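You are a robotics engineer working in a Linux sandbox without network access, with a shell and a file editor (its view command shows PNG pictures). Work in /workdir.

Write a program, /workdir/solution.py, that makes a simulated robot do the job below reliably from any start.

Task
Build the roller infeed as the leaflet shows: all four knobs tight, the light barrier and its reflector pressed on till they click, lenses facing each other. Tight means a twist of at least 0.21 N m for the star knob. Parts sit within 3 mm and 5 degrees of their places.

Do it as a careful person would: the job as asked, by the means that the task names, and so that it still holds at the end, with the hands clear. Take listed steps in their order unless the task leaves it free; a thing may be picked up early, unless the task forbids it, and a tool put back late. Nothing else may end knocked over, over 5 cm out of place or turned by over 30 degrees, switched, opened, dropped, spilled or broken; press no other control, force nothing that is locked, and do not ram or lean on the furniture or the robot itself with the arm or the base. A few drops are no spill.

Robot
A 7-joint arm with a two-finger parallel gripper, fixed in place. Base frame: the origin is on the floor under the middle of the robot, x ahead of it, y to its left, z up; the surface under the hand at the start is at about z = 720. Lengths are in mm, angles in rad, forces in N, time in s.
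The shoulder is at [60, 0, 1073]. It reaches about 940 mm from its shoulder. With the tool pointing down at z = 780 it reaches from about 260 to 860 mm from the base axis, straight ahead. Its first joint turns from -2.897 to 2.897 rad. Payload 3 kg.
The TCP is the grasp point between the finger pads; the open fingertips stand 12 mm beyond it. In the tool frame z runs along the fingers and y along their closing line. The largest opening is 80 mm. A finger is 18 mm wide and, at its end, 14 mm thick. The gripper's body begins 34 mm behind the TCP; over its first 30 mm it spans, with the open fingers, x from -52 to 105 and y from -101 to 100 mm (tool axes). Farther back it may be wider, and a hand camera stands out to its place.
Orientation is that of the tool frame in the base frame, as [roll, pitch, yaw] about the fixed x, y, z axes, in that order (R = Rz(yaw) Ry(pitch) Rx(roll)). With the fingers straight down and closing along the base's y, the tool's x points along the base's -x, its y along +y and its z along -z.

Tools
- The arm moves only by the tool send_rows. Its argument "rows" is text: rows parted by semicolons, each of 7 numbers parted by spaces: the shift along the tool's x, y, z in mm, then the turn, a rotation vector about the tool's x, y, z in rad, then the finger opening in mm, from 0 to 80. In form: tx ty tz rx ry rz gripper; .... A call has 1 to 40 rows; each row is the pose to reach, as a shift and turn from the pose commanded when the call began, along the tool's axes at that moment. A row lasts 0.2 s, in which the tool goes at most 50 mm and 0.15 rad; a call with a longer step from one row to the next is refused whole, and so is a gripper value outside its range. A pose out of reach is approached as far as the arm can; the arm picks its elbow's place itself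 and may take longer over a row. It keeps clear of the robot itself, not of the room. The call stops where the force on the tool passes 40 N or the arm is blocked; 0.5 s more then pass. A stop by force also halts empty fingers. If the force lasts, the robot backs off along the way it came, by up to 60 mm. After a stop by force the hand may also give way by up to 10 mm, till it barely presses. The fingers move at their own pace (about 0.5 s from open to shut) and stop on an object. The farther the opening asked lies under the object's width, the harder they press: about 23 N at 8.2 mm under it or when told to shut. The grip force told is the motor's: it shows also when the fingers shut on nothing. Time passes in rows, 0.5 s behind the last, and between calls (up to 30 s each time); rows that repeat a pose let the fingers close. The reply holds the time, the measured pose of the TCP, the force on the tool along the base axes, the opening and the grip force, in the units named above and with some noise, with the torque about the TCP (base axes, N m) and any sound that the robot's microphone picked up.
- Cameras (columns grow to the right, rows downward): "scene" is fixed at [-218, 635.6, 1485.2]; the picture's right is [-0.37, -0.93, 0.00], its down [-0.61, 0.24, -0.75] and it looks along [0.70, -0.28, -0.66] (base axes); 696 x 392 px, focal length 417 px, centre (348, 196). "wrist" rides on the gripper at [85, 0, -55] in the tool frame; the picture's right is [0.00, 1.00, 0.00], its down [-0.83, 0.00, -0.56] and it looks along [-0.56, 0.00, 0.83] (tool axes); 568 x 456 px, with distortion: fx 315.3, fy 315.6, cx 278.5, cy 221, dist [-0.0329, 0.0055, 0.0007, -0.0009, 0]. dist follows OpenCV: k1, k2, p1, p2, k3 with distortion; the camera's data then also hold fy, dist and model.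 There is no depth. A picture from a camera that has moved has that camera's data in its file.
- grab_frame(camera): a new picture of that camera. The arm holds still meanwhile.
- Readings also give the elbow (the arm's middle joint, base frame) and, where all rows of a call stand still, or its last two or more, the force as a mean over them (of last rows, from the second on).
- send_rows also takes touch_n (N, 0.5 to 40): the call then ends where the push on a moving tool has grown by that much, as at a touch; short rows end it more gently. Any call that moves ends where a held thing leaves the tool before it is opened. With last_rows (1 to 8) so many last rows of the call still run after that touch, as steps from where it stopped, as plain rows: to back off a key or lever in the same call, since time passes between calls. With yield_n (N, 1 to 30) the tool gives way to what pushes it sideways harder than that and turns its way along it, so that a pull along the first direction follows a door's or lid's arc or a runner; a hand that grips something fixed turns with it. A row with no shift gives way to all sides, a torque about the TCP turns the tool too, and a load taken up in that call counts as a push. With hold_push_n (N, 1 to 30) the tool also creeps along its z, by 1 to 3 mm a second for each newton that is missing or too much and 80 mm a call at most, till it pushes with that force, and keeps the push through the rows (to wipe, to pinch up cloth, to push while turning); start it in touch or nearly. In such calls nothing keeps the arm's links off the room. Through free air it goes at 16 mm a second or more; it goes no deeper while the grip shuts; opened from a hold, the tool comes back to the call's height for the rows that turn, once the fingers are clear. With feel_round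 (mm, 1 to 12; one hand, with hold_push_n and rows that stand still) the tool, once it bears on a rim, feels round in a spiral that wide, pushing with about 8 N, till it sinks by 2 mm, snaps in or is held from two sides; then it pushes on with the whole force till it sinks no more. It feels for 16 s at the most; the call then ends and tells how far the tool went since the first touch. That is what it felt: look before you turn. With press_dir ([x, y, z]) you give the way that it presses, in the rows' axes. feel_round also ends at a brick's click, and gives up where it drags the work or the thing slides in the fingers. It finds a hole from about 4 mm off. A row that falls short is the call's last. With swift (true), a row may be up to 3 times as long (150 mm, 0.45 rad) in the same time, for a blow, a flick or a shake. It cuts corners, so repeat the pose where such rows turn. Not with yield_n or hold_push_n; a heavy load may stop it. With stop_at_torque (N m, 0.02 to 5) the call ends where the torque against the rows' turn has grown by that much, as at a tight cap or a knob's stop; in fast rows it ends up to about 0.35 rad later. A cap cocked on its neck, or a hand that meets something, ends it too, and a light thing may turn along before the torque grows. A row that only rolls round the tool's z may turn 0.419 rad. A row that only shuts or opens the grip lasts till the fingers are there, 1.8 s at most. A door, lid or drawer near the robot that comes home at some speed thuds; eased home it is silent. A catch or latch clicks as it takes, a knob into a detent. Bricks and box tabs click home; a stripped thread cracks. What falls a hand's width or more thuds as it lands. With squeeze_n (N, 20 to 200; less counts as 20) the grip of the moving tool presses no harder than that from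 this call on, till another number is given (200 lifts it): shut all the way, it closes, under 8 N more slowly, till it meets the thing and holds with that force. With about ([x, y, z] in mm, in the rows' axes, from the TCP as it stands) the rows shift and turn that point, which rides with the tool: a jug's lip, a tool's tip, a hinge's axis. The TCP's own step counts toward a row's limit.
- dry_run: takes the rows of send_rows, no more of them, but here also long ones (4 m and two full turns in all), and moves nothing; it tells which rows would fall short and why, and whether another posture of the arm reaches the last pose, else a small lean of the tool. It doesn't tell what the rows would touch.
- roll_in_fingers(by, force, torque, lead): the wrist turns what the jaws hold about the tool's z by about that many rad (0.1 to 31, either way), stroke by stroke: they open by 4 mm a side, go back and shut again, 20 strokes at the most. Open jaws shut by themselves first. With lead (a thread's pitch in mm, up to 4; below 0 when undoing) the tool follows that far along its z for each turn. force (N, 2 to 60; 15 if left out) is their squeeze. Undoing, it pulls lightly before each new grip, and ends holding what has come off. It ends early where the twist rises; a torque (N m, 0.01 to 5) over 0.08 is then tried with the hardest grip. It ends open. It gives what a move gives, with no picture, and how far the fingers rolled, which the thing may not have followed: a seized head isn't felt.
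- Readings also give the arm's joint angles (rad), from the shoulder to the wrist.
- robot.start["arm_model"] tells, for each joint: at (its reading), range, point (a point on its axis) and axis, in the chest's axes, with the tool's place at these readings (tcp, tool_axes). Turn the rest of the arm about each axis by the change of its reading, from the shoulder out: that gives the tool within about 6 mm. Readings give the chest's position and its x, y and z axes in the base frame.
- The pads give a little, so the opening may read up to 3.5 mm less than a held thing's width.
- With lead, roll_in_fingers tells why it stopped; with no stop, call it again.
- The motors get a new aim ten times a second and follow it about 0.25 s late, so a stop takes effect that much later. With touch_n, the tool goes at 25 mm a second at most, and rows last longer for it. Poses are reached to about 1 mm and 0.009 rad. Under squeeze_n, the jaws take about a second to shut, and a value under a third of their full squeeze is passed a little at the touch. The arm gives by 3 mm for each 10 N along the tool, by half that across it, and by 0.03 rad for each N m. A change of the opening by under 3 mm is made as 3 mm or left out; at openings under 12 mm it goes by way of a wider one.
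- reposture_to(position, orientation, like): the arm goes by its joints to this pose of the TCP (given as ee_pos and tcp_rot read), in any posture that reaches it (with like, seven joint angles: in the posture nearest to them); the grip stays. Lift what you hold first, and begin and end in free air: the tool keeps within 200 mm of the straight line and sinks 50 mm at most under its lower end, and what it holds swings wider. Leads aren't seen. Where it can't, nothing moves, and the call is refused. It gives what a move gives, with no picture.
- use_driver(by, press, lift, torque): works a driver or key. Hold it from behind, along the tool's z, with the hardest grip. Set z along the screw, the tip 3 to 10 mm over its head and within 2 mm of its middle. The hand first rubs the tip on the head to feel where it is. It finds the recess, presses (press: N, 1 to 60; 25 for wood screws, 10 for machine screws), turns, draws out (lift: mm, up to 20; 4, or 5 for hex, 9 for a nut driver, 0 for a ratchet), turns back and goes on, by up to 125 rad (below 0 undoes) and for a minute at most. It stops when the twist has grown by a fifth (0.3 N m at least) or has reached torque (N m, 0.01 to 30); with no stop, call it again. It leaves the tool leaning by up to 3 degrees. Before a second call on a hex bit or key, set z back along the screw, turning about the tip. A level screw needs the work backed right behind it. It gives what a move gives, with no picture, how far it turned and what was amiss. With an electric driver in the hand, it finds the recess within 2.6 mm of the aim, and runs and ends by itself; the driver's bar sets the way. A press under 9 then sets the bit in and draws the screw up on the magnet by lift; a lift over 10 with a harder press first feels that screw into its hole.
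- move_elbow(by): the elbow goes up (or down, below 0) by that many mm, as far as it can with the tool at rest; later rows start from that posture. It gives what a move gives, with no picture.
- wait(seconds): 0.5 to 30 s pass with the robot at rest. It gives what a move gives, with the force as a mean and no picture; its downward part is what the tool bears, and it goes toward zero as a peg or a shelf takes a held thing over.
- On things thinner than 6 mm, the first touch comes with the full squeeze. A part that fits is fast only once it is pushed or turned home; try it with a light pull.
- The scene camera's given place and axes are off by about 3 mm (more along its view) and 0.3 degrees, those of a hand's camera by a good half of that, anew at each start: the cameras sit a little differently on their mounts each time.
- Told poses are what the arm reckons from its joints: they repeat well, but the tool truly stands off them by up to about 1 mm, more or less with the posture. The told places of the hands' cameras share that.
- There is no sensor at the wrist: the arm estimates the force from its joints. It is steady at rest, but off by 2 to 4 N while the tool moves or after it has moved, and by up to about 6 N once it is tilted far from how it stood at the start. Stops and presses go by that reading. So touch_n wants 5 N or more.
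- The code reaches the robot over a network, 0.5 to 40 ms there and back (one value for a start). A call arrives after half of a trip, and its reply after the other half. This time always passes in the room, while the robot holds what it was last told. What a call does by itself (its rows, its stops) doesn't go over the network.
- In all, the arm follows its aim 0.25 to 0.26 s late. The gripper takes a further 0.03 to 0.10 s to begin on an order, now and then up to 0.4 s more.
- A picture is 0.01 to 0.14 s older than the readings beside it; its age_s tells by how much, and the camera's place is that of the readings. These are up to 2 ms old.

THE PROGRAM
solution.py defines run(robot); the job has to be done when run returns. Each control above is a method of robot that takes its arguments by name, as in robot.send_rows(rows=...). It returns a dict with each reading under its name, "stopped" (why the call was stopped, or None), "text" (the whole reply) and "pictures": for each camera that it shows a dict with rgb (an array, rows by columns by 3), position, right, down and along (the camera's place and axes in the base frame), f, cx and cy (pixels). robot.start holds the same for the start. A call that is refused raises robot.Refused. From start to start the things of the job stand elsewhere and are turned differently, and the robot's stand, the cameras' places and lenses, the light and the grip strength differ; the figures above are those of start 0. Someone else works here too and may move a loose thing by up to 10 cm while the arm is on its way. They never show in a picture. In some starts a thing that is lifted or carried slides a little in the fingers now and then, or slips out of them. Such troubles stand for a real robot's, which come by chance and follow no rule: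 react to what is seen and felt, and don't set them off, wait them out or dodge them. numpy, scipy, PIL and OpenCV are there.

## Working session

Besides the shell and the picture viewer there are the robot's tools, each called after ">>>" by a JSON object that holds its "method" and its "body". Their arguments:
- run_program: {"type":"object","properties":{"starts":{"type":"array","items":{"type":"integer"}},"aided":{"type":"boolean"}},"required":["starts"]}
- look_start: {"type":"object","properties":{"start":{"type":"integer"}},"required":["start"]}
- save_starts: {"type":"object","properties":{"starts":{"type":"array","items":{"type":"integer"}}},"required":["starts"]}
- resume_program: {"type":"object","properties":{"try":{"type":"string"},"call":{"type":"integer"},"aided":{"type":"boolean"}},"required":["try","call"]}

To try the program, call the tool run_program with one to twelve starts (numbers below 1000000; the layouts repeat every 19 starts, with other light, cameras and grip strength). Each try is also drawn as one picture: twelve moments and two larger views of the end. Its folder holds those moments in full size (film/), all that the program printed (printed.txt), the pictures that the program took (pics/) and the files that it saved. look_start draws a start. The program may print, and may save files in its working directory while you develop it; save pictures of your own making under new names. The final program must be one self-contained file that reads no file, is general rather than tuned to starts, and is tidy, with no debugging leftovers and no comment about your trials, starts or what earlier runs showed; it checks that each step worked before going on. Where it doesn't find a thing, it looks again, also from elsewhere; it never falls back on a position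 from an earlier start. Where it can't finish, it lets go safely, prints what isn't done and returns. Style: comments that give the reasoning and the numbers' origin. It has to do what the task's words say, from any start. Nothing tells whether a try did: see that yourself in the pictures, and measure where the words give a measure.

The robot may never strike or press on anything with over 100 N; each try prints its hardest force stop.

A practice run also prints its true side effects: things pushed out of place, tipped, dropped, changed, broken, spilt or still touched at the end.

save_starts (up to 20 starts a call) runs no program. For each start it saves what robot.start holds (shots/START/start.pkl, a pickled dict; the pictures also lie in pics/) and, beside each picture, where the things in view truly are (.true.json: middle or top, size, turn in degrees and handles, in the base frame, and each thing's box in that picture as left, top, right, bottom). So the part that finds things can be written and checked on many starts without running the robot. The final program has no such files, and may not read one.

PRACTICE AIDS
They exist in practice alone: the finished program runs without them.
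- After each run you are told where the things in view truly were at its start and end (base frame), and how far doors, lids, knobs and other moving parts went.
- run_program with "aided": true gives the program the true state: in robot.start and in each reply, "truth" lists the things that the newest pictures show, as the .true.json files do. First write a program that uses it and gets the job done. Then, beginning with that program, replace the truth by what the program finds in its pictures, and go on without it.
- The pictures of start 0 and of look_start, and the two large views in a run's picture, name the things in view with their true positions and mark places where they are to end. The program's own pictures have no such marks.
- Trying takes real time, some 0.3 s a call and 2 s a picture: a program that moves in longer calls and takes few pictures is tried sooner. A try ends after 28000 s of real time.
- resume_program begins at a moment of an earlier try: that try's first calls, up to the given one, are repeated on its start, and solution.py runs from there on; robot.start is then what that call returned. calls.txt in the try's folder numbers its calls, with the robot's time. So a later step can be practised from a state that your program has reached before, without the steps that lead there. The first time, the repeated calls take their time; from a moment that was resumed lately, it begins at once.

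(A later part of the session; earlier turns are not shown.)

View /workdir/v/a.png

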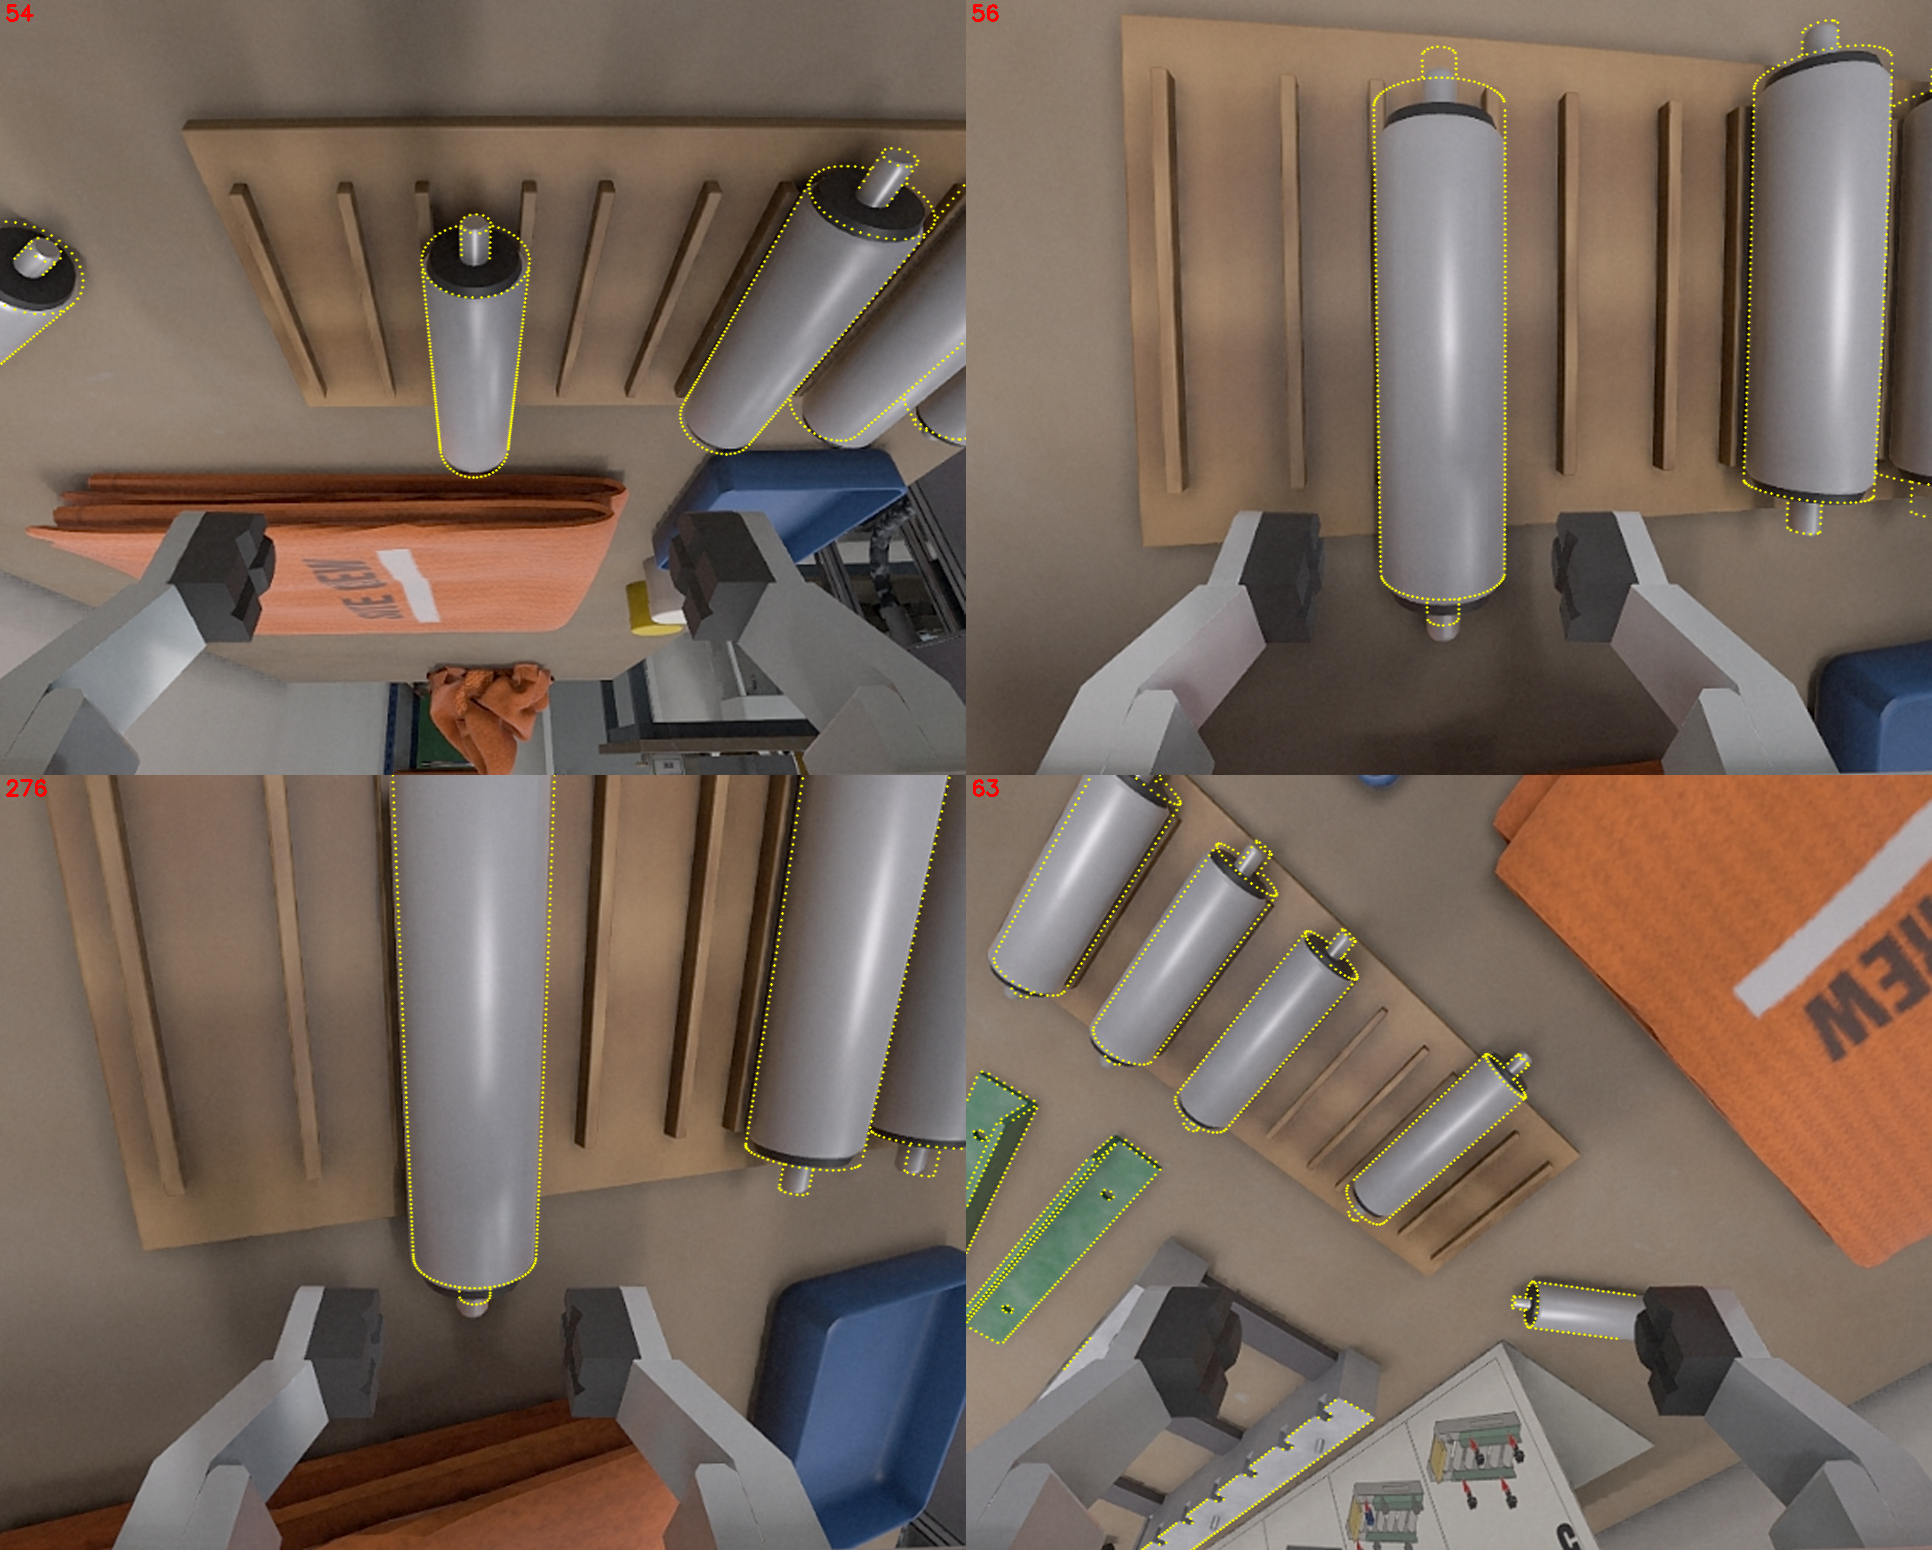

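```bash
cd /workdir && wc -l src/*.py && cat src/10_head.py src/20_shapes.py src/25_parts.py
```

```text
   95 src/10_head.py
  153 src/20_shapes.py
  146 src/25_parts.py
  238 src/30_vision.py
  226 src/35_search.py
   98 src/38_relief.py
  175 src/40_arm.py
  154 src/45_plan.py
  209 src/50_bench.py
  362 src/60_job.py
 1856 total
import collections
import functools
import itertools

import cv2
import numpy as np
from scipy import ndimage
from scipy.spatial.transform import Rotation


class Setback(Exception):
    """A step went wrong in a way that a new look and a new try may mend."""


# ---------------------------------------------------------------------------
# Poses: 4 x 4 matrices, lengths in mm.
# ---------------------------------------------------------------------------

X, Y, Z = np.eye(3)
QUARTER, HALF = np.pi / 2, np.pi  # of a turn
TABLE = 720.0  # height of the bench top, from the task
SHOULDER = np.array([60.0, 0.0, 1073.0])  # from the task


def unit(v):
    v = np.asarray(v, float)
    return v / np.maximum(np.linalg.norm(v, axis=-1, keepdims=True), 1e-9)


def pose(place=(0, 0, 0), axes=np.eye(3)):
    T = np.eye(4)
    T[:3, :3], T[:3, 3] = axes, place
    return T


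def shift(x=0.0, y=0.0, z=0.0):
    return pose((x, y, z))


def turn(vector):
    return pose(axes=Rotation.from_rotvec(np.asarray(vector, float)).as_matrix())


def turn_of(T):
    return Rotation.from_matrix(T[:3, :3]).as_rotvec()


def inverse(T):
    return pose(-T[:3, :3].T @ T[:3, 3], T[:3, :3].T)


def apply(T, points):
    return np.asarray(points, float) @ T[:3, :3].T + T[:3, 3]


def nudge(six):
    """The small move given by a shift and a rotation vector."""
    return shift(*six[:3]) @ turn(six[3:])


def six_of(T):
    return np.r_[T[:3, 3], turn_of(T)]


def turned_about(T, point, vector):
    """T after a turn about a point, both given in the base frame."""
    return shift(*point) @ turn(vector) @ shift(*-np.asarray(point)) @ T


def bearing(v):
    return float(np.arctan2(v[1], v[0]))


def wrap(angle):
    return (angle + np.pi) % (2 * np.pi) - np.pi


def angle_between(a, b):
    return float(np.arccos(np.clip(unit(a) @ unit(b), -1, 1)))


def spaced(a, b, pitch):
    """Even steps from a to b, both included, none longer than the pitch."""
    return np.linspace(a, b, int(np.ceil(np.linalg.norm(np.subtract(b, a)) / pitch)) + 1)


def level(T):
    """The pose on the bench top under T, with T's heading."""
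    return shift(T[0, 3], T[1, 3], TABLE) @ turn(Z * bearing(T[:3, 0]))


def cross2(a, b):
    return a[..., 0] * b[..., 1] - a[..., 1] * b[..., 0]


# ---------------------------------------------------------------------------
# Shapes. Every part is a few prisms, which give its edges, outline and bulk.
# ---------------------------------------------------------------------------

ALONG = {"z": np.eye(4),                         # outline in (x, y)
         "x": pose(axes=np.c_[Y, Z, X]),         # outline in (y, z)
         "y": pose(axes=np.c_[Z, X, Y])}         # outline in (z, x)


class Prism:
    """An outline drawn out from lo to hi along one of the part's axes.

    `edges` names those worth fitting: the "lo" rim, the "hi" rim and the "side" edges.
    A prism that isn't `solid` (a hole's rim) hides nothing.
    """

    def __init__(self, outline, lo, hi, along="z", edges="lo hi side", solid=True):
        xy = np.asarray(outline, float)
        if cross2(xy, np.roll(xy, -1, 0)).sum() < 0:
            xy = xy[::-1]
        self.xy, self.run = xy, np.roll(xy, -1, 0) - xy
        self.lo, self.hi, self.solid, self.T = lo, hi, solid, ALONG[along]
        count, axes = len(xy), self.T[:3, :3]
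        self.low, self.high = (np.c_[xy, np.full(count, h)] @ axes.T for h in (lo, hi))
        side = unit(np.c_[self.run[:, 1], -self.run[:, 0], np.zeros(count)]) @ axes.T
        up, before = np.tile(axes[:, 2], (count, 1)), np.roll(side, 1, 0)
        # Facets that meet at under 45 degrees stand for a curve: they show only as its outline.
        sharp = (side * before).sum(1) < 0.7
        always = np.ones(count, bool)
        kinds = {"lo": (self.low, np.roll(self.low, -1, 0), side, -up, always),
                 "hi": (self.high, np.roll(self.high, -1, 0), side, up, always),
                 "side": (self.low, self.high, side, before, sharp)}
        self.edges = [kinds[name] for name in edges.split()]

    def covers(self, xy):
        """Whether points lie within the outline (by counting crossings)."""
        rise = xy[:, None, 1] - self.xy[:, 1]
        share = rise / np.where(self.run[:, 1] == 0, 1e-12, self.run[:, 1])
        spans = (rise < 0) != (rise < self.run[:, 1])
        return (spans & (xy[:, None, 0] < self.xy[:, 0] + share * self.run[:, 0])).sum(1) % 2 == 1

    def hides(self, points, eye):
        """Whether the prism stands between the points and the eye."""
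        p, d = points @ self.T[:3, :3], (eye - points) @ self.T[:3, :3]
        to = self.xy - p[:, None, :2]
        slant = cross2(d[:, None, :2], self.run) + 1e-12
        t, share = cross2(to, self.run) / slant, cross2(to, d[:, None, :2]) / slant
        height = p[:, None, 2] + t * d[:, None, 2]
        hit = ((t > 0) & (t < 1) & (share >= 0) & (share <= 1)
               & (height > self.lo) & (height < self.hi)).any(1)
        for cap in (self.lo, self.hi):
            t = (cap - p[:, 2]) / (d[:, 2] + 1e-12)
            hit |= (t > 0) & (t < 1) & self.covers(p[:, :2] + t[:, None] * d[:, :2])
        return hit

    def distance(self, points):
        """Distance from the prism's surface, below zero inside."""
        p = points @ self.T[:3, :3]
        to = p[:, None, :2] - self.xy
        share = np.clip((to * self.run).sum(2) / (self.run ** 2).sum(1), 0, 1)
        across = np.linalg.norm(to - share[..., None] * self.run, axis=2).min(1)
        across = np.where(self.covers(p[:, :2]), -across, across)
        along = np.maximum(self.lo - p[:, 2], p[:, 2] - self.hi)
        outside = np.hypot(np.maximum(across, 0), np.maximum(along, 0))
        return outside + np.minimum(np.maximum(across, along), 0)

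    def skin(self, pitch):
        """Points all over the surface, no farther apart than the pitch."""
        rim = np.vstack([spaced(a, a + run, pitch)[:-1] for a, run in zip(self.xy, self.run)])
        cap = np.array(list(itertools.product(*(spaced(a.min(), a.max(), pitch) for a in self.xy.T))))
        cap = cap[self.covers(cap)]
        layers = [*((rim, h) for h in spaced(self.lo, self.hi, pitch)), (cap, self.lo), (cap, self.hi)]
        return apply(self.T, np.vstack([np.c_[xy, np.full(len(xy), h)] for xy, h in layers]))


def rectangle(a0, a1, b0, b1):
    return [(a0, b0), (a1, b0), (a1, b1), (a0, b1)]


def circle(radius, a=0.0, b=0.0, facets=36):
    angle = np.arange(facets) * 2 * np.pi / facets
    return np.c_[a + radius * np.cos(angle), b + radius * np.sin(angle)]


def box(x0, x1, y0, y1, z0, z1, **options):
    return Prism(rectangle(x0, x1, y0, y1), z0, z1, **options)


class Shape:
    """A part's prisms and the name of its colour (see COLOURS)."""

    def __init__(self, colour, *prisms, middle=None):
        self.colour = colour
        self.solids = [p for p in prisms if p.solid]
        self.corners = np.vstack([np.r_[p.low, p.high] for p in self.solids])
        self.middle = (self.corners.min(0) + self.corners.max(0)) / 2 if middle is None else np.array(middle)
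        self.radius = np.linalg.norm(self.corners - self.middle, axis=1).max()
        groups = [group for p in prisms for group in p.edges]
        self.edges = [np.concatenate(column) for column in zip(*groups)]

    def hides(self, points, eye):
        hit = np.zeros(len(points), bool)
        ray = unit(eye - points)
        near = np.linalg.norm(np.cross(self.middle - points, ray), axis=1) < self.radius
        for prism in self.solids if near.any() else ():
            hit[near] |= prism.hides(points[near], eye)
        return hit

    def distance(self, points):
        return np.min([p.distance(points) for p in self.solids], axis=0)

    def apart(self, T, U):
        """How far the shape at T sticks out of the shape at U."""
        return self.distance(apply(inverse(U) @ T, self.corners[::len(self.corners) // 48 + 1])).max()

    def overlaps(self, T, other, U):
        """Whether the shape at T shares a good part of its bulk with another at U."""
        points = apply(inverse(U) @ T, self.probes[0])
        near = ((points > other.corners.min(0) - 1) & (points < other.corners.max(0) + 1)).all(1)
        return near.mean() > 0.12 and (other.distance(points[near]) < 0.5).sum() > 0.12 * len(points)

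    @functools.cache
    def skin(self, pitch):
        return np.vstack([p.skin(pitch) for p in self.solids])

    def probes(self):
        """Random points in the shape and in a shell round it, to compare with what is seen."""
        low, high = self.corners.min(0) - 8, self.corners.max(0) + 8
        points = np.random.default_rng(0).uniform(low, high, (6000, 3))
        distance = self.distance(points)
        return points[distance < -0.5][:80], points[(distance > 3) & (distance < 8)][:160]

    def edge_points(self, eye, step):
        """Points on the edges that the eye sees, with each edge's direction and outward side."""
        a, b, one, other, sharp = self.edges
        sees_one, sees_other = (((eye - a) * n).sum(1) > 0 for n in (one, other))
        keep = (sees_one != sees_other) | (sees_one & sharp)
        a, run, out = a[keep], (b - a)[keep], unit(one + other)[keep]
        # Even spacing along all the edges, end to end.
        length = np.linalg.norm(run, axis=1)
        ends = np.cumsum(length)
        at = np.arange(step / 2, ends[-1], step) if len(ends) else np.zeros(0)
        k = np.searchsorted(ends, at)
        back = ends[k] - at
        points = a[k] + run[k] * (1 - back / length[k])[:, None]
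        # Corners are rounded in the pictures: stay off the ends of straight edges.
        margin = np.where(length[k] > 5, np.minimum(step / 2, length[k] / 4), 0)
        good = (back >= margin) & (length[k] - back >= margin)
        good &= ~self.hides(points + 0.15 * out[k], eye)
        return points[good], unit(run[k])[good], out[k][good]


# ---------------------------------------------------------------------------
# The kit. Its sizes come from fitting these shapes to close wrist pictures;
# where each part goes is what the leaflet shows.
# ---------------------------------------------------------------------------

# The frame: origin on the bench under its middle, x toward the end stop, -y the label's side.
BEAM_TOP = 46.0
SLOTS = -133.0 + 47.0 * np.arange(6)
GROOVE = 141.0
STUDS = [(x, y) for y in (77.0, -77.0) for x in (-109.5, 31.5)]
PEG_X, PEG_Y = 118.0, 79.0  # the square peg is at -y, the flat one at +y
LENS_HEIGHT = 29.0  # over the foot of the light barrier and of the reflector


def frame_shape():
    inner, outer, end, notch_end = 58.1, 89.75, 154.85, 67.55
    beam = [(end, inner), (end, outer), (-end, outer), (-end, inner)]
    for x, half in [*((x, 4.75) for x in SLOTS), (GROOVE, 3.7)]:
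        beam += [(x - half, inner), (x - half, notch_end), (x + half, notch_end), (x + half, inner)]
    beams = [Prism(np.array(beam) * [1, side], 0, BEAM_TOP, edges="hi") for side in (1, -1)]
    bars = [box(x - 15, x + 15, -inner, inner, 0, 10, edges="") for x in (-130, 0, 135)]
    studs = [Prism(circle(3, x, y, 12), BEAM_TOP, BEAM_TOP + 10.5, edges="") for x, y in STUDS]
    pegs = [box(PEG_X - a, PEG_X + a, y - b, y + b, BEAM_TOP, BEAM_TOP + 11, edges="")
            for y, a, b in ((-PEG_Y, 4.6, 4.6), (PEG_Y, 9, 2.5))]
    return Shape("metal", *beams, *bars, *studs, *pegs)


FRAME = frame_shape()

# How a part can lie on the bench, and how often it must then be set down anew before the hand
# can take it the way that it is mounted.
Rest = collections.namedtuple("Rest", "pose stops")
# The middle between the pads, the line along which the jaws close, the width there, a cost for
# choosing it, and by how much the TCP may stay short of that middle. The fingertips must get
# well past the middle of what is round.
Pinch = collections.namedtuple("Pinch", "point across width cost shorts", defaults=[range(0, 13, 2)])


class Kind:
    """A kind of part. Its own z points up once it is mounted.

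    rests:  (rotation vector, stops) for each way to lie, and optionally the height of what it lies on
    twins:  rotation vectors that leave the part as it is
    alike:  more that leave only its outline as it is
    lean:   how far the tool may lean while it mounts the part
    rise:   how far over its seat the part is clear of the frame
    slants: angles by which the jaws may come askew, to reach farther; the part tips to meet the pads
    """

    def __init__(self, name, count, shape, rests, pinches, lean, rise, twins=(), alike=(), slants=()):
        self.name, self.count, self.shape, self.lean, self.rise = name, count, shape, lean, rise
        self.slants = [0, *slants, *(-angle for angle in slants)]
        self.pinches = [Pinch(*p) for p in pinches]
        self.twins = [turned_about(np.eye(4), shape.middle, v) for v in (0 * Z, *twins)]
        self.alike = self.twins + [turned_about(np.eye(4), shape.middle, v) for v in alike]
        self.rests, self.looks = [], []
        for vector, stops, *raised in rests:
            T = turn(vector) @ shift(*-shape.middle)
            T = shift(z=sum(raised) - apply(T, shape.corners)[:, 2].min()) @ T
            if not raised:
                self.rests.append(Rest(T, stops))
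            if not any(np.allclose((T @ a)[2], U[2]) for a in self.alike for U in self.looks):
                self.looks.append(T)

    def snapped(self, T):
        """The pose T made level, if it is nearly one of the ways to lie; and whether it is."""
        if self is ROLLER:  # its spin means nothing: take the one with x level
            across = unit(np.cross(T[:3, 1], Z))
            T = pose(T[:3, 3], np.c_[across, T[:3, 1], np.cross(across, T[:3, 1])])
        middle, best = apply(T, self.shape.middle), (1.0, T)
        for rest, a in itertools.product(self.looks, self.alike):
            up = T[:3, :3] @ (rest @ a)[2, :3]
            tilt, drop = angle_between(up, Z), middle[2] - TABLE - apply(rest, self.shape.middle)[2]
            if np.hypot(tilt / 0.1, drop / 6) < best[0]:
                U = shift(z=-drop) @ turned_about(T, middle, unit(np.cross(up, Z)) * tilt)
                best = (np.hypot(tilt / 0.1, drop / 6), U)
        return best[1], best[0] < 1


def star_outline():
    angle = np.arange(40) * 2 * np.pi / 40
    return (14 + 2.5 * np.cos(5 * angle))[:, None] * np.c_[-np.sin(angle), np.cos(angle)]


def sensor_kind(name, colour, width, depth):
    """A box that looks along its +y and has its socket in its foot."""
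    return Kind(name, 1, Shape(colour, box(-width / 2, width / 2, -depth / 2, depth / 2, 0, 41.5)),
                rests=[(0 * X, 0), *((QUARTER * v, 1) for v in (X, -X, Y, -Y)), (HALF * X, 2)],
                pinches=[*(((0, 0, z), across, w, cost + (z < 20))
                           for z in (33.5, 8) for across, w, cost in ((X, width, 0), (Y, depth, 0.5))),
                         ((0, 0, 20.75), Z, 41.5, 1)],
                lean=0.1, rise=11, alike=HALF * np.eye(3))


# Origin at its middle, y along the axle. On their board the rollers lie 6 mm higher, and the
# fingertips clear its ribs with the TCP 4 mm over the axle.
ROLLER = Kind("roller", 6,
              Shape("metal", Prism(circle(15), -54.4, 54.4, "y"), Prism(circle(3.9, facets=24), -66.4, 66.4, "y")),
              rests=[(0 * X, 0), (0 * X, 0, 6)],
              pinches=[*(((0, y, 0), X, 30, abs(y) / 30, (4, 6, 8)) for y in (0, 22, -22, 44, -44)),
                       *(((0, y, 0), X, 7.8, 6, (0, 2, 4, 6, 8)) for y in (65, -65))],
              lean=0.6, rise=24, twins=[HALF * Z], slants=(0.15, 0.25, 0.33))
# The others have their origin under the middle of the face that they stand on when mounted.
STOP = Kind("end stop", 1,
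            Shape("yellow", Prism([(8.9, 55.3), (2.9, 55.3), (2.9, 66), (-2.9, 66), (-2.9, 55.3), (-8.9, 55.3),
                                   (-8.9, -55.3), (-2.9, -55.3), (-2.9, -66), (2.9, -66), (2.9, -55.3),
                                   (8.9, -55.3)], 0, 65)),
            rests=[(0 * X, 0), (QUARTER * X, 1), (QUARTER * Y, 2)],
            pinches=[*(((0, y, z), X, 17.8, abs(y) / 60) for y in (0, 22, -22, 44, -44) for z in (53, 12)),
                     *(((0, y, 32.5), Z, 65, 1) for y in (0, 42, -42))],
            lean=0.6, rise=34, twins=HALF * np.eye(3), slants=(0.22, 0.44))
# An angle along x with its upright flange at -y, and two holes for the studs.
RAIL = Kind("guide rail", 2,
            Shape("green", Prism([(-15.8, 0), (15.8, 0), (15.8, 4), (-12, 4), (-12, 28), (-15.8, 28)],
                                 -109.6, 109.6, "x"),
                  *(Prism(circle(3.7, x, 3, 16), 0, 4, edges="hi", solid=False) for x in (-70.5, 70.5))),
            rests=[(0 * X, 0), (QUARTER * Y, 1), (-QUARTER * Y, 1), (QUARTER * X, 2)],
            pinches=[((x, *point), across, 3.9, abs(x) / 40) for x in (0, 30, -30, 85, -85)
                     for point, across in (((-13.9, 20), Y), ((8, 2), Z))],
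            lean=0.45, rise=11)
# It lies on two lobes of its star, level or with its stem on the bench too. Jaws that close
# square to a lobe meet it evenly from both sides.
KNOB = Kind("star knob", 4,
            Shape("black", Prism(circle(7.6), 0, 12, edges="lo side"), Prism(circle(7.1), 12, 28.3, edges="side"),
                  Prism(star_outline(), 28.3, 41.5), middle=(0, 0, 20.75)),
            rests=[(0 * X, 0), (QUARTER * X, 1), ((QUARTER - 0.21) * X, 1), (HALF * X, 2)],
            pinches=[*(((0, 0, z), turn(Z * k * HALF / 5)[:3, 0], width, cost, range(least, 9, 2))
                       for z, width, cost, least in ((35, 31, 0, 4), (8, 15.2, 1, 0)) for k in range(5)),
                     ((0, 0, 20.75), Z, 41.5, 1)],
            lean=0.1, rise=7, twins=[Z * k * 2 * HALF / 5 for k in range(1, 5)])
REFLECTOR = sensor_kind("reflector", "red", 25.7, 15.6)
BARRIER = sensor_kind("light barrier", "blue", 25.6, 19.8)
KINDS = (ROLLER, STOP, RAIL, KNOB, REFLECTOR, BARRIER)

# The seats in the frame's axes, in the leaflet's order. The rails' flanges face the rollers, and
# the lenses face each other.
Seat = collections.namedtuple("Seat", "kind pose")
SEATS = [*(Seat(ROLLER, shift(x, 0, 37)) for x in SLOTS),
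         Seat(STOP, shift(GROOVE, 0, 12)),
         Seat(RAIL, shift(-39, 74, BEAM_TOP)),
         Seat(RAIL, shift(-39, -74, BEAM_TOP) @ turn(HALF * Z)),
         *(Seat(KNOB, shift(x, y, BEAM_TOP + 4)) for x, y in STUDS),
         Seat(REFLECTOR, shift(PEG_X, PEG_Y, BEAM_TOP) @ turn(HALF * Z)),
         Seat(BARRIER, shift(PEG_X, -PEG_Y, BEAM_TOP))]
```

```bash
cd /workdir && cat src/30_vision.py src/35_search.py
```

```text
# ---------------------------------------------------------------------------
# Pictures: projection, colours, and fitting a shape's edges.
# ---------------------------------------------------------------------------

# Ranges of warmth, greenness and lightness (see hues), each taken from the bench top's. That
# cancels a camera's colour cast and exposure. Grey lies 0.3 below the bench in warmth.
COLOURS = {"bench": ((-0.13, 0.15), (-0.07, 0.07), (-0.9, 0.5)),
           "metal": ((-0.55, -0.2), (-0.12, 0.05), (-0.45, 9)),
           "black": ((-0.6, -0.06), (-0.15, 0.1), (-9, -0.45)),
           "green": ((-9, -0.12), (0.1, 9), (-9, 9)),
           "yellow": ((0.4, 9), (0.17, 9), (-9, 9)),
           "red": ((0.1, 9), (-9, -0.24), (-9, 9)),
           "blue": ((-9, -0.55), (-0.3, 0.12), (-9, 9))}


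def hues(rgb):
    """Warmth, greenness and lightness. As logarithms, the first two don't change in a shadow."""
    red, green, blue = np.log(cv2.GaussianBlur(rgb, (0, 0), 0.8) + 4).transpose(2, 0, 1)
    return np.dstack([red - blue, green - (red + blue) / 2, (red + green + blue) / 3])


class Camera:
    """What is learnt about a camera: how it truly sits on its mount, and how it shows the bench."""

    def __init__(self):
        self.mount, self.tint = np.eye(4), None

    def learn_tint(self, views):
        """The bench is the common colour that is 0.3 warmer than the common grey."""
        seen = np.concatenate([hues(v.rgb)[::3, ::3, :2].reshape(-1, 2) for v in views])
        counts, warmth = np.histogram(seen[np.abs(seen[:, 1]) < 0.12, 0], 150, (-0.5, 1))
        counts = ndimage.gaussian_filter1d(counts.astype(float), 3)
        self.tint = np.array([warmth[30 + np.argmax(counts[30:] * counts[:-30])], 0])
        for width in (0.12, 0.06, 0.04):
            self.tint = np.median(seen[(np.abs(seen - self.tint) < (0.08, width)).all(1)], axis=0)


def told_pose(picture):
    """The camera's pose as the robot tells it; its axes come rounded."""
    axes = np.c_[picture["right"], picture["down"], picture["along"]]
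    return pose(picture["position"], Rotation.from_matrix(axes).as_matrix())


class View:
    """One picture with its camera's pose and lens, and the hand's pose when it was taken."""

    def __init__(self, picture, camera, tool=None, blinds=()):
        self.rgb = np.asarray(picture["rgb"])[..., :3].astype(np.float32)
        self.size = np.array(self.rgb.shape[1::-1])
        self.focal = np.array([picture["f"], picture.get("fy", picture["f"])])
        self.centre = np.array([picture["cx"], picture["cy"]])
        self.dist = np.asarray(picture.get("dist", np.zeros(5)), float)
        self.told, self.camera, self.tool = told_pose(picture), camera, tool
        self.blinds = list(blinds)  # (shape, pose) of what rides in front of the lens
        red, green, blue = self.rgb.transpose(2, 0, 1)
        # Brightness and two colour differences: linear in the pixels, so blur doesn't move an edge.
        self.tones = np.dstack([(red + green + blue) / 3, red - blue, green - (red + blue) / 2])
        self.shades = {}

    @property
    def pose(self):
        return self.told @ self.camera.mount

    @property
    def eye(self):
        return self.pose[:3, 3]

    def project(self, points):
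        """Pixels of points in the base frame (OpenCV's distortion model)."""
        local = apply(inverse(self.pose), points)
        depth = np.maximum(local[..., 2], 1e-3)
        x, y = (local[..., 0] / depth).clip(-2, 2), (local[..., 1] / depth).clip(-2, 2)
        k1, k2, p1, p2, k3 = self.dist
        r2 = x * x + y * y
        gain = 1 + r2 * (k1 + r2 * (k2 + r2 * k3)) + 2 * (p1 * y + p2 * x)
        return np.stack([x * gain + p2 * r2, y * gain + p1 * r2], -1) * self.focal + self.centre

    def within(self, pixels, margin=3):
        return ((pixels >= margin) & (pixels <= self.size - 1 - margin)).all(-1)

    def hidden(self, points, others=()):
        hit = np.zeros(len(points), bool)
        for shape, T in [*self.blinds, *others]:
            back = inverse(T)
            hit |= shape.hides(apply(back, points), apply(back, self.eye))
        return hit

    def outline(self, *things):
        """The mask that these (shape, pose) fill."""
        mask = np.zeros(self.rgb.shape[:2], np.uint8)
        for shape, T in things:
            for prism in shape.solids:
                rims = self.project(apply(T, np.stack([prism.low, prism.high])))
                low, high = np.round(rims * 8).astype(np.int32)
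                walls = np.stack([low, np.roll(low, -1, 0), np.roll(high, -1, 0), high], 1)
                for face in (low, high, *walls):
                    cv2.fillPoly(mask, [face], 1, shift=3)
        return mask

    def clear(self, others=()):
        """The mask of what is neither a finger nor one of these things."""
        return 1 - cv2.dilate(self.outline(*self.blinds, *others), np.ones((5, 5), np.uint8))

    def shade(self, colour):
        """For each pixel, from 0 to 1, how well it has this colour."""
        if colour not in self.shades:
            seen = hues(self.rgb) - np.r_[self.camera.tint, 0].astype(np.float32)
            bench = (np.abs(seen[..., :2]) < (0.08, 0.04)).all(2)
            seen[..., 2] -= np.median(seen[..., 2][bench] if bench.mean() > 0.01 else seen[..., 2])
            low, high = np.float32(COLOURS[colour]).T
            room = np.minimum(seen - low, high - seen) / np.float32([0.08, 0.04, 0.2])
            self.shades[colour] = (0.5 + room.min(2)).clip(0, 1)
        return self.shades[colour]

    def solid(self, colour):
        """Like shade, but a sensor's housing is taken as a whole, with its lens."""
        shade = self.shade(colour)
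        if colour in ("red", "blue"):
            shade = shade.copy()
            for rim in cv2.findContours(np.uint8(shade > 0.5), cv2.RETR_EXTERNAL, cv2.CHAIN_APPROX_SIMPLE)[0]:
                cv2.fillConvexPoly(shade, cv2.convexHull(rim), 1)
        return shade


def sample(image, pixels):
    """Bilinear values of an image at an array of pixel positions."""
    grid = np.asarray(pixels, np.float32)
    flat = grid.reshape(-1, 2)
    rows = np.resize(flat, (-(-len(flat) // 512), 512, 2))  # remap limits a row's length
    values = cv2.remap(image, rows[..., 0], rows[..., 1], cv2.INTER_LINEAR,
                       borderMode=cv2.BORDER_REPLICATE)
    return values.reshape(-1, *image.shape[2:])[:len(flat)].reshape(*grid.shape[:-1], *image.shape[2:])


def edge_matches(view, shape, T, reach, others=(), by_colour=False):
    """Searches across each visible edge of the shape for that edge in the picture.

    Returns the shape's points, the pixels found for them, the edges' normals in the picture,
    and how many points were tried.
    """
    eye = apply(inverse(T), view.eye)
    mm_per_pixel = max(np.linalg.norm(eye - shape.middle), 60) / view.focal[0]
    points, run, out = shape.edge_points(eye, 4 * mm_per_pixel)
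    world = apply(T, points)
    pixels = view.project(world)
    keep = view.within(pixels, reach + 3)
    keep[keep] = ~view.hidden(apply(T, points + 0.6 * out)[keep], others)
    points, run, out, pixels = points[keep], run[keep], out[keep], pixels[keep]
    if not len(points):
        return points, pixels, pixels, 0
    along = unit(view.project(apply(T, points + 0.1 * run)) - pixels)
    normal = along[:, ::-1] * [1, -1]
    outward = ((view.project(apply(T, points + 0.1 * out)) - pixels) * normal).sum(1)
    normal *= np.where(outward < 0, -1, 1)[:, None]
    steps = np.arange(-reach - 3, reach + 3.01, 0.5)
    grid = (pixels[:, None, None] + steps[None, :, None, None] * normal[:, None, None]
            + np.array([-1.0, 0, 1])[None, None, :, None] * along[:, None, None])
    if by_colour:
        # Only the outer outline counts: there the part's colour ends.
        rim = sample(view.outline((shape, T)).astype(np.float32), pixels + 2.5 * normal) < 0.3
        total = np.cumsum(sample(view.solid(shape.colour), grid).mean(2), axis=1)
        strength = (2 * total[:, 5:-7] - total[:, :-12] - total[:, 10:-2]) / 5 * rim[:, None]
        least, tried = 0.3, int(rim.sum())
    else:
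        profile = sample(view.tones, grid).mean(2)
        strength = np.linalg.norm(profile[:, 8:-4] - profile[:, 4:-8], axis=2)
        least, tried = 6.0, len(points)  # grain leaves about 2 grey levels here
    steps = steps[6:-6]
    peak = np.zeros(strength.shape, bool)
    peak[:, 1:-1] = (strength[:, 1:-1] >= strength[:, :-2]) & (strength[:, 1:-1] > strength[:, 2:])
    best = (strength * peak * np.exp(-0.5 * (steps / reach) ** 2)).argmax(1).clip(1, len(steps) - 2)
    row = np.arange(len(best))
    before, top, after = (strength[row, best + k] for k in (-1, 0, 1))
    offset = steps[best] + 0.25 * (after - before) / np.maximum(2 * top - before - after, 1e-6)
    good = peak[row, best] & (top > least)
    return points[good], (pixels + offset[:, None] * normal)[good], normal[good], tried


def settle(residuals, start, spread, scale):
    """Robust Gauss-Newton: least pixel residuals, with each unknown held to 0 +- its spread.

    Errors along one edge go together, so a point counts as if it were good to only 1 px.
    """
    x, spread = np.array(start, float), np.asarray(spread, float)
    probes = np.diag(np.minimum(spread, 1) * 1e-3)
    for _ in range(4):
        r = residuals(x)
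        J = np.stack([(residuals(x + h) - r) / h.sum() for h in probes], 1)
        weight = 1 / (1 + (r / scale) ** 2) ** 2
        normal = J.T @ (J * weight[:, None]) + np.diag(spread ** -2)
        x -= np.linalg.solve(normal, J.T @ (weight * r) + x / spread ** 2)
    return x


def misses(view, T, matches):
    points, pixels, normal, _ = matches
    return ((view.project(apply(T, points)) - pixels) * normal).sum(1)


# The rounds of a fit: how many pixels each searches across an edge, and whether by colour alone.
COARSE = ((16, True), (10, True), (5, True), (3, False), (2, False), (2, False))
FINE = ((6, False), (4, False), (3, False), (2, False), (2, False))
WIDE = ((10, False), *FINE)
Fit = collections.namedtuple("Fit", "pose share tried")


def fit(views, shape, T, spread, pivot=None, rounds=COARSE, others=()):
    """Fits a shape's pose to pictures, from the guess T.

    `spread` says how far the guess may be off (3 shifts, 3 turns) in the axes of `pivot`, by
    default the base's axes at the part's middle.
    """
    pivot = shift(*apply(T, shape.middle)) if pivot is None else pivot
    rest, x = inverse(pivot) @ T, np.zeros(6)
    views = [v for v in views if v.within(v.project(apply(T, shape.probes[1]))).any()]
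    if not views:
        return Fit(T, 0.0, 0)

    def placed(x):
        return pivot @ nudge(x) @ rest

    for reach, by_colour in rounds:
        found = [edge_matches(v, shape, placed(x), reach, others, by_colour) for v in views]

        def residuals(x):
            return np.concatenate([misses(v, placed(x), m) for v, m in zip(views, found)])

        x = settle(residuals, x, spread, 0.6 * reach)
    return agreement(views, shape, placed(x), others)


def agreement(views, shape, T, others=()):
    """The share of the shape's visible edge points that lie on an edge in the pictures, and their number."""
    found = [edge_matches(v, shape, T, 2, others) for v in views]
    tried = sum(m[3] for m in found)
    return Fit(T, sum((np.abs(misses(v, T, m)) < 0.9).sum() for v, m in zip(views, found)) / max(tried, 1), tried)


# ---------------------------------------------------------------------------
# Searching for a part whose pose isn't known.
# ---------------------------------------------------------------------------

class Volume:
    """A box of cells over the bench, each with the share of the views that show a colour there.

    Things already known say nothing, for or against, about the cells in line with them.
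    """

    def __init__(self, views, colour, region, cell, known=()):
        self.origin, size = region
        self.cell, self.corner = cell, np.array([-size[0] / 2, -size[1] / 2, cell / 2])
        self.count = (np.array(size) // cell).astype(int)
        points = apply(self.origin, self.corner + cell * np.indices(self.count).reshape(3, -1).T)
        votes, voters = np.zeros((2, len(points)))
        for view in views:
            pixels = view.project(points)
            inside = view.within(pixels)
            if inside.any():
                clear = view.clear(known).astype(np.float32)
                seen = sample(np.dstack([view.solid(colour) * clear, clear]), pixels[inside])
                votes[inside] += seen[:, 0]
                voters[inside] += seen[:, 1]
        # A cell that no view shows counts as half filled.
        self.filled = (((votes + 0.1) / (voters + 0.2)) ** 2).reshape(self.count)

    def peaks(self, height, most):
        """Places at that height which are fuller than their surroundings."""
        layer = self.filled[..., int(min(height // self.cell, self.count[2] - 1))]
        spot = ndimage.gaussian_filter(layer, 6 / self.cell) - ndimage.gaussian_filter(layer, 22 / self.cell)
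        found = np.argwhere((spot == ndimage.maximum_filter(spot, 5)) & (spot > 0.08))
        found = found[np.argsort(-spot[tuple(found.T)])[:most]]
        return np.c_[self.corner[:2] + self.cell * found, np.full(len(found), height)]

    def score(self, shape, axes, middles):
        """How full each pose of the shape is, less how full the shell round it is.

        The shell counts half, as the cells behind a part look full too.
        """
        means = []
        for probes in shape.probes:
            points = (probes - shape.middle) @ axes.transpose(0, 2, 1) + middles[:, None]
            index = np.rint((points - self.corner) / self.cell).astype(int).clip(0, self.count - 1)
            filled = self.filled[index[..., 0], index[..., 1], index[..., 2]]
            means.append(np.where(points[..., 2] > -2, filled, 0).mean(1))
        return means[0] - means[1] / 2

    def search(self, shape, rests, anchor=None):
        """Likely (score, pose) of a shape, the best first: lying in one of these ways or, with none, anyhow.

        Its anchor is tried on every peak at many turns. The best turn of each sector then climbs
        by steps along and about the shape's own axes.
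        """
        lever = shape.middle - (shape.probes[0].mean(0) if anchor is None else anchor)
        if rests:
            yaws = Rotation.from_rotvec(np.outer(np.radians(np.arange(0, 360, 7.5)), Z)).as_matrix()
            tries = [((yaws @ rest[:3, :3]).reshape(8, -1, 3, 3), place) for rest in rests
                     for place in self.peaks(apply(rest, shape.middle - lever)[2], 40)]
        else:
            jitter = Rotation.from_rotvec(np.random.default_rng(0).uniform(-0.7, 0.7, (16, 3))).as_matrix()
            sectors = Rotation.create_group("O").as_matrix()[:, None] @ jitter
            tries = [(sectors, place) for height in range(10, self.cell * self.count[2], 12)
                     for place in self.peaks(height, 5)]
        if not tries:
            return []
        axes, middles = [], []
        for sectors, place in tries:
            turns = sectors.reshape(-1, 3, 3)
            scores = self.score(shape, turns, place + turns @ lever).reshape(len(sectors), -1)
            axes += list(sectors[np.arange(len(sectors)), scores.argmax(1)])
            middles += [place] * len(sectors)
        axes = np.array(axes)
        middles = middles + axes @ lever
        scores = self.score(shape, axes, middles)
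        for size in np.geomspace(max(shape.radius / 3, 8), 1.5, 10):
            for move in np.r_[np.eye(6), -np.eye(6)] * size:
                shifts, turns = axes @ move[:3], axes @ move[3:] / shape.radius
                if rests:
                    shifts, turns = shifts * (X + Y), turns * Z
                k = np.flatnonzero(np.linalg.norm(shifts + turns * shape.radius, axis=1) > size / 2)
                if len(k):
                    tried = Rotation.from_rotvec(turns[k]).as_matrix() @ axes[k], middles[k] + shifts[k]
                    new = self.score(shape, *tried)
                    up = new > scores[k]
                    axes[k[up]], middles[k[up]], scores[k[up]] = tried[0][up], tried[1][up], new[up]
            keep = np.argsort(-scores)[:max(len(scores) * 2 // 3, 250)]
            axes, middles, scores = axes[keep], middles[keep], scores[keep]
        return [(score, self.origin @ pose(middle - turned @ shape.middle, turned))
                for score, turned, middle in zip(scores, axes, middles) if score > 0.25]


def rivals(shape, scored, places, ways):
    """Sorts poses into groups that claim the same place, each with its few different attitudes."""
    groups, tops = [], []
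    for score, T in scored:
        k = next((k for k, group in enumerate(groups) if shape.overlaps(T, shape, group[0])), None)
        if k is None and len(groups) < places:
            groups.append([T])
            tops.append(score)
        elif k is not None and len(groups[k]) < ways and score > 0.65 * tops[k]:
            moved = [shift(*apply(U, shape.middle) - apply(T, shape.middle)) @ T for U in groups[k]]
            if all(shape.apart(M, U) > min(0.09 * shape.radius, 4.5) for M, U in zip(moved, groups[k])):
                groups[k].append(T)
    return groups


LYING = (8, 8, 2, 0.01, 0.01, 0.3)  # how far a guess may be off for a part on the bench
ANYHOW = (8, 8, 8, 0.3, 0.3, 0.3)
# True fits put 0.7 to 1.0 of their edge points on an edge; look-alikes reach about 0.6.
GOOD, SURE = 0.55, 0.7


def locate(views, kind, region, known, most, anyhow=False):
    """Up to so many poses of parts of this kind in the region, other than the known things."""
    shape = kind.shape
    volume = Volume(views, shape.colour, region, 3 if anyhow else 4, known)
    found = []
    for group in rivals(shape, volume.search(shape, None if anyhow else kind.looks), most + 3, 12 if anyhow else 6):
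        fits = [fit(views, shape, T, ANYHOW if anyhow else LYING, others=known) for T in group]
        fits = [f for f in fits if f.tried > 55 and credible(views, shape, f, known)]
        if fits:
            found.append(max(fits, key=lambda f: f.share))
        if sum(f.share > SURE for f in distinct(shape, found)) >= most:
            break
    return distinct(shape, found)[:most]


def credible(views, shape, found, known):
    """Whether a fit lies on edges, has the right colour and keeps out of the known things."""
    return (found.share > GOOD and coloured(views, shape, found.pose, known) > 0.5
            and not any(shape.overlaps(found.pose, *thing) for thing in known))


def distinct(shape, fits):
    """The fits, the best first, without those that overlap a better one."""
    kept = []
    for f in sorted(fits, key=lambda f: -f.share):
        if not any(shape.overlaps(f.pose, shape, other.pose) for other in kept):
            kept.append(f)
    return kept


def coloured(views, shape, T, others=()):
    """The share of the shape's visible bulk that has its colour in the pictures."""
    points, seen = apply(T, shape.probes[0]), [np.zeros(1)]
    for view in views:
        pixels = view.project(points)
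        shown = view.within(pixels) & ~view.hidden(points, others)
        if shown.any():
            seen.append(sample(view.solid(shape.colour), pixels[shown]))
    return np.concatenate(seen).mean()


def locate_frame(views, region, cell):
    """The frame's best fit, or None. Its two ends differ only in the notches, so both are tried."""
    poses = Volume(views, FRAME.colour, region, cell).search(FRAME, [np.eye(4)], anchor=np.array([0, 74, 30]))

    def best(guesses):
        return max((fit(views, FRAME, T, (15, 15, 1, 0.003, 0.003, 0.1), rounds=WIDE) for T in guesses),
                   key=lambda f: f.share ** 3 * f.tried)

    if not poses:
        return None
    rough = best(T for group in rivals(FRAME, poses, 4, 3) for T in group).pose
    found = best(rough @ shift(x) @ turn(Z * a) for x in np.arange(-60, 61, 15) for a in (0, HALF))
    return found if found.share > GOOD and found.tried > 90 else None


def calibrate(far, near, camera, frame):
    """Finds how the camera sits on its mount, together with the frame's pose, from views all round.

    The spreads are the task's: 3 mm and 0.3 degrees for a camera, 1 mm for the arm's height. The
    far views lead, as the same error is fewer pixels there.
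    """
    def placed(x):
        camera.mount = nudge(x[6:])
        return level(frame) @ nudge(x[:6])

    def residuals(x):
        T = placed(x)
        return np.concatenate([misses(v, T, m) for v, m in zip(views, found)])

    spread = np.array([5, 5, 1, 0.003, 0.003, 0.02, 3, 3, 3, 0.005, 0.005, 0.005])
    for x in [0 * spread, *np.random.default_rng(0).normal(0, spread / 2, (8, 12))]:
        for views, reach in [*((far, r) for r in (8, 5, 3)), *((far + near, r) for r in (8, 5, 3, 2, 2))]:
            found = [edge_matches(v, FRAME, placed(x), reach) for v in views]
            x = settle(residuals, x, spread, 0.6 * reach)
        if agreement(near, FRAME, placed(x)).share > 0.8:
            return placed(x)
    raise Setback("the pictures of the frame don't agree")


def patch(view, T, centre, a, b, others):
    """Pixels of a small rectangle on a part's face, or None if the face is turned away or hidden."""
    steps = np.linspace(-1, 1, 5)
    points = apply(T, [centre + i * a + j * b for i in steps for j in steps])
    outward = T[:3, :3] @ unit(np.cross(a, b))
    pixels = view.project(points)
    facing = outward @ unit(view.eye - points[12])
    if facing > 0.35 and view.within(pixels).all() and not view.hidden(points + outward, others).any():
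        return pixels
    return None


def marks_agree(view, kind, T, others):
    """Whether a picture bears out that a sensor's lens and socket are where this pose has them.

    The lens is the one spot that lacks the housing's colour. The socket is a shaded pit in its end.
    """
    depth, height = kind.shape.corners[:, 1:].max(0)
    for side, z in itertools.product((1, -1), (LENS_HEIGHT, height - LENS_HEIGHT)):
        pixels = patch(view, T, np.array([0, side * depth, z]), 4 * Z * side, 5 * X, others)
        if pixels is not None:
            if (sample(view.shade(kind.shape.colour), pixels).mean() < 0.5) != (side > 0 and z == LENS_HEIGHT):
                return False
    for side, z in ((-1, 0), (1, height)):
        parts = [patch(view, T, np.array([0, y, z]), 3.5 * X * side, w * Y, others)
                 for y, w in ((0, 1.5), (depth - 2.2, 0.6), (2.2 - depth, 0.6))]
        if all(p is not None for p in parts):
            middle, *rim = (np.log(sample(view.rgb.max(2), p).mean() + 4) for p in parts)
            if (abs(middle - np.mean(rim)) > 0.12) != (side < 0):
                return False
    return True
```

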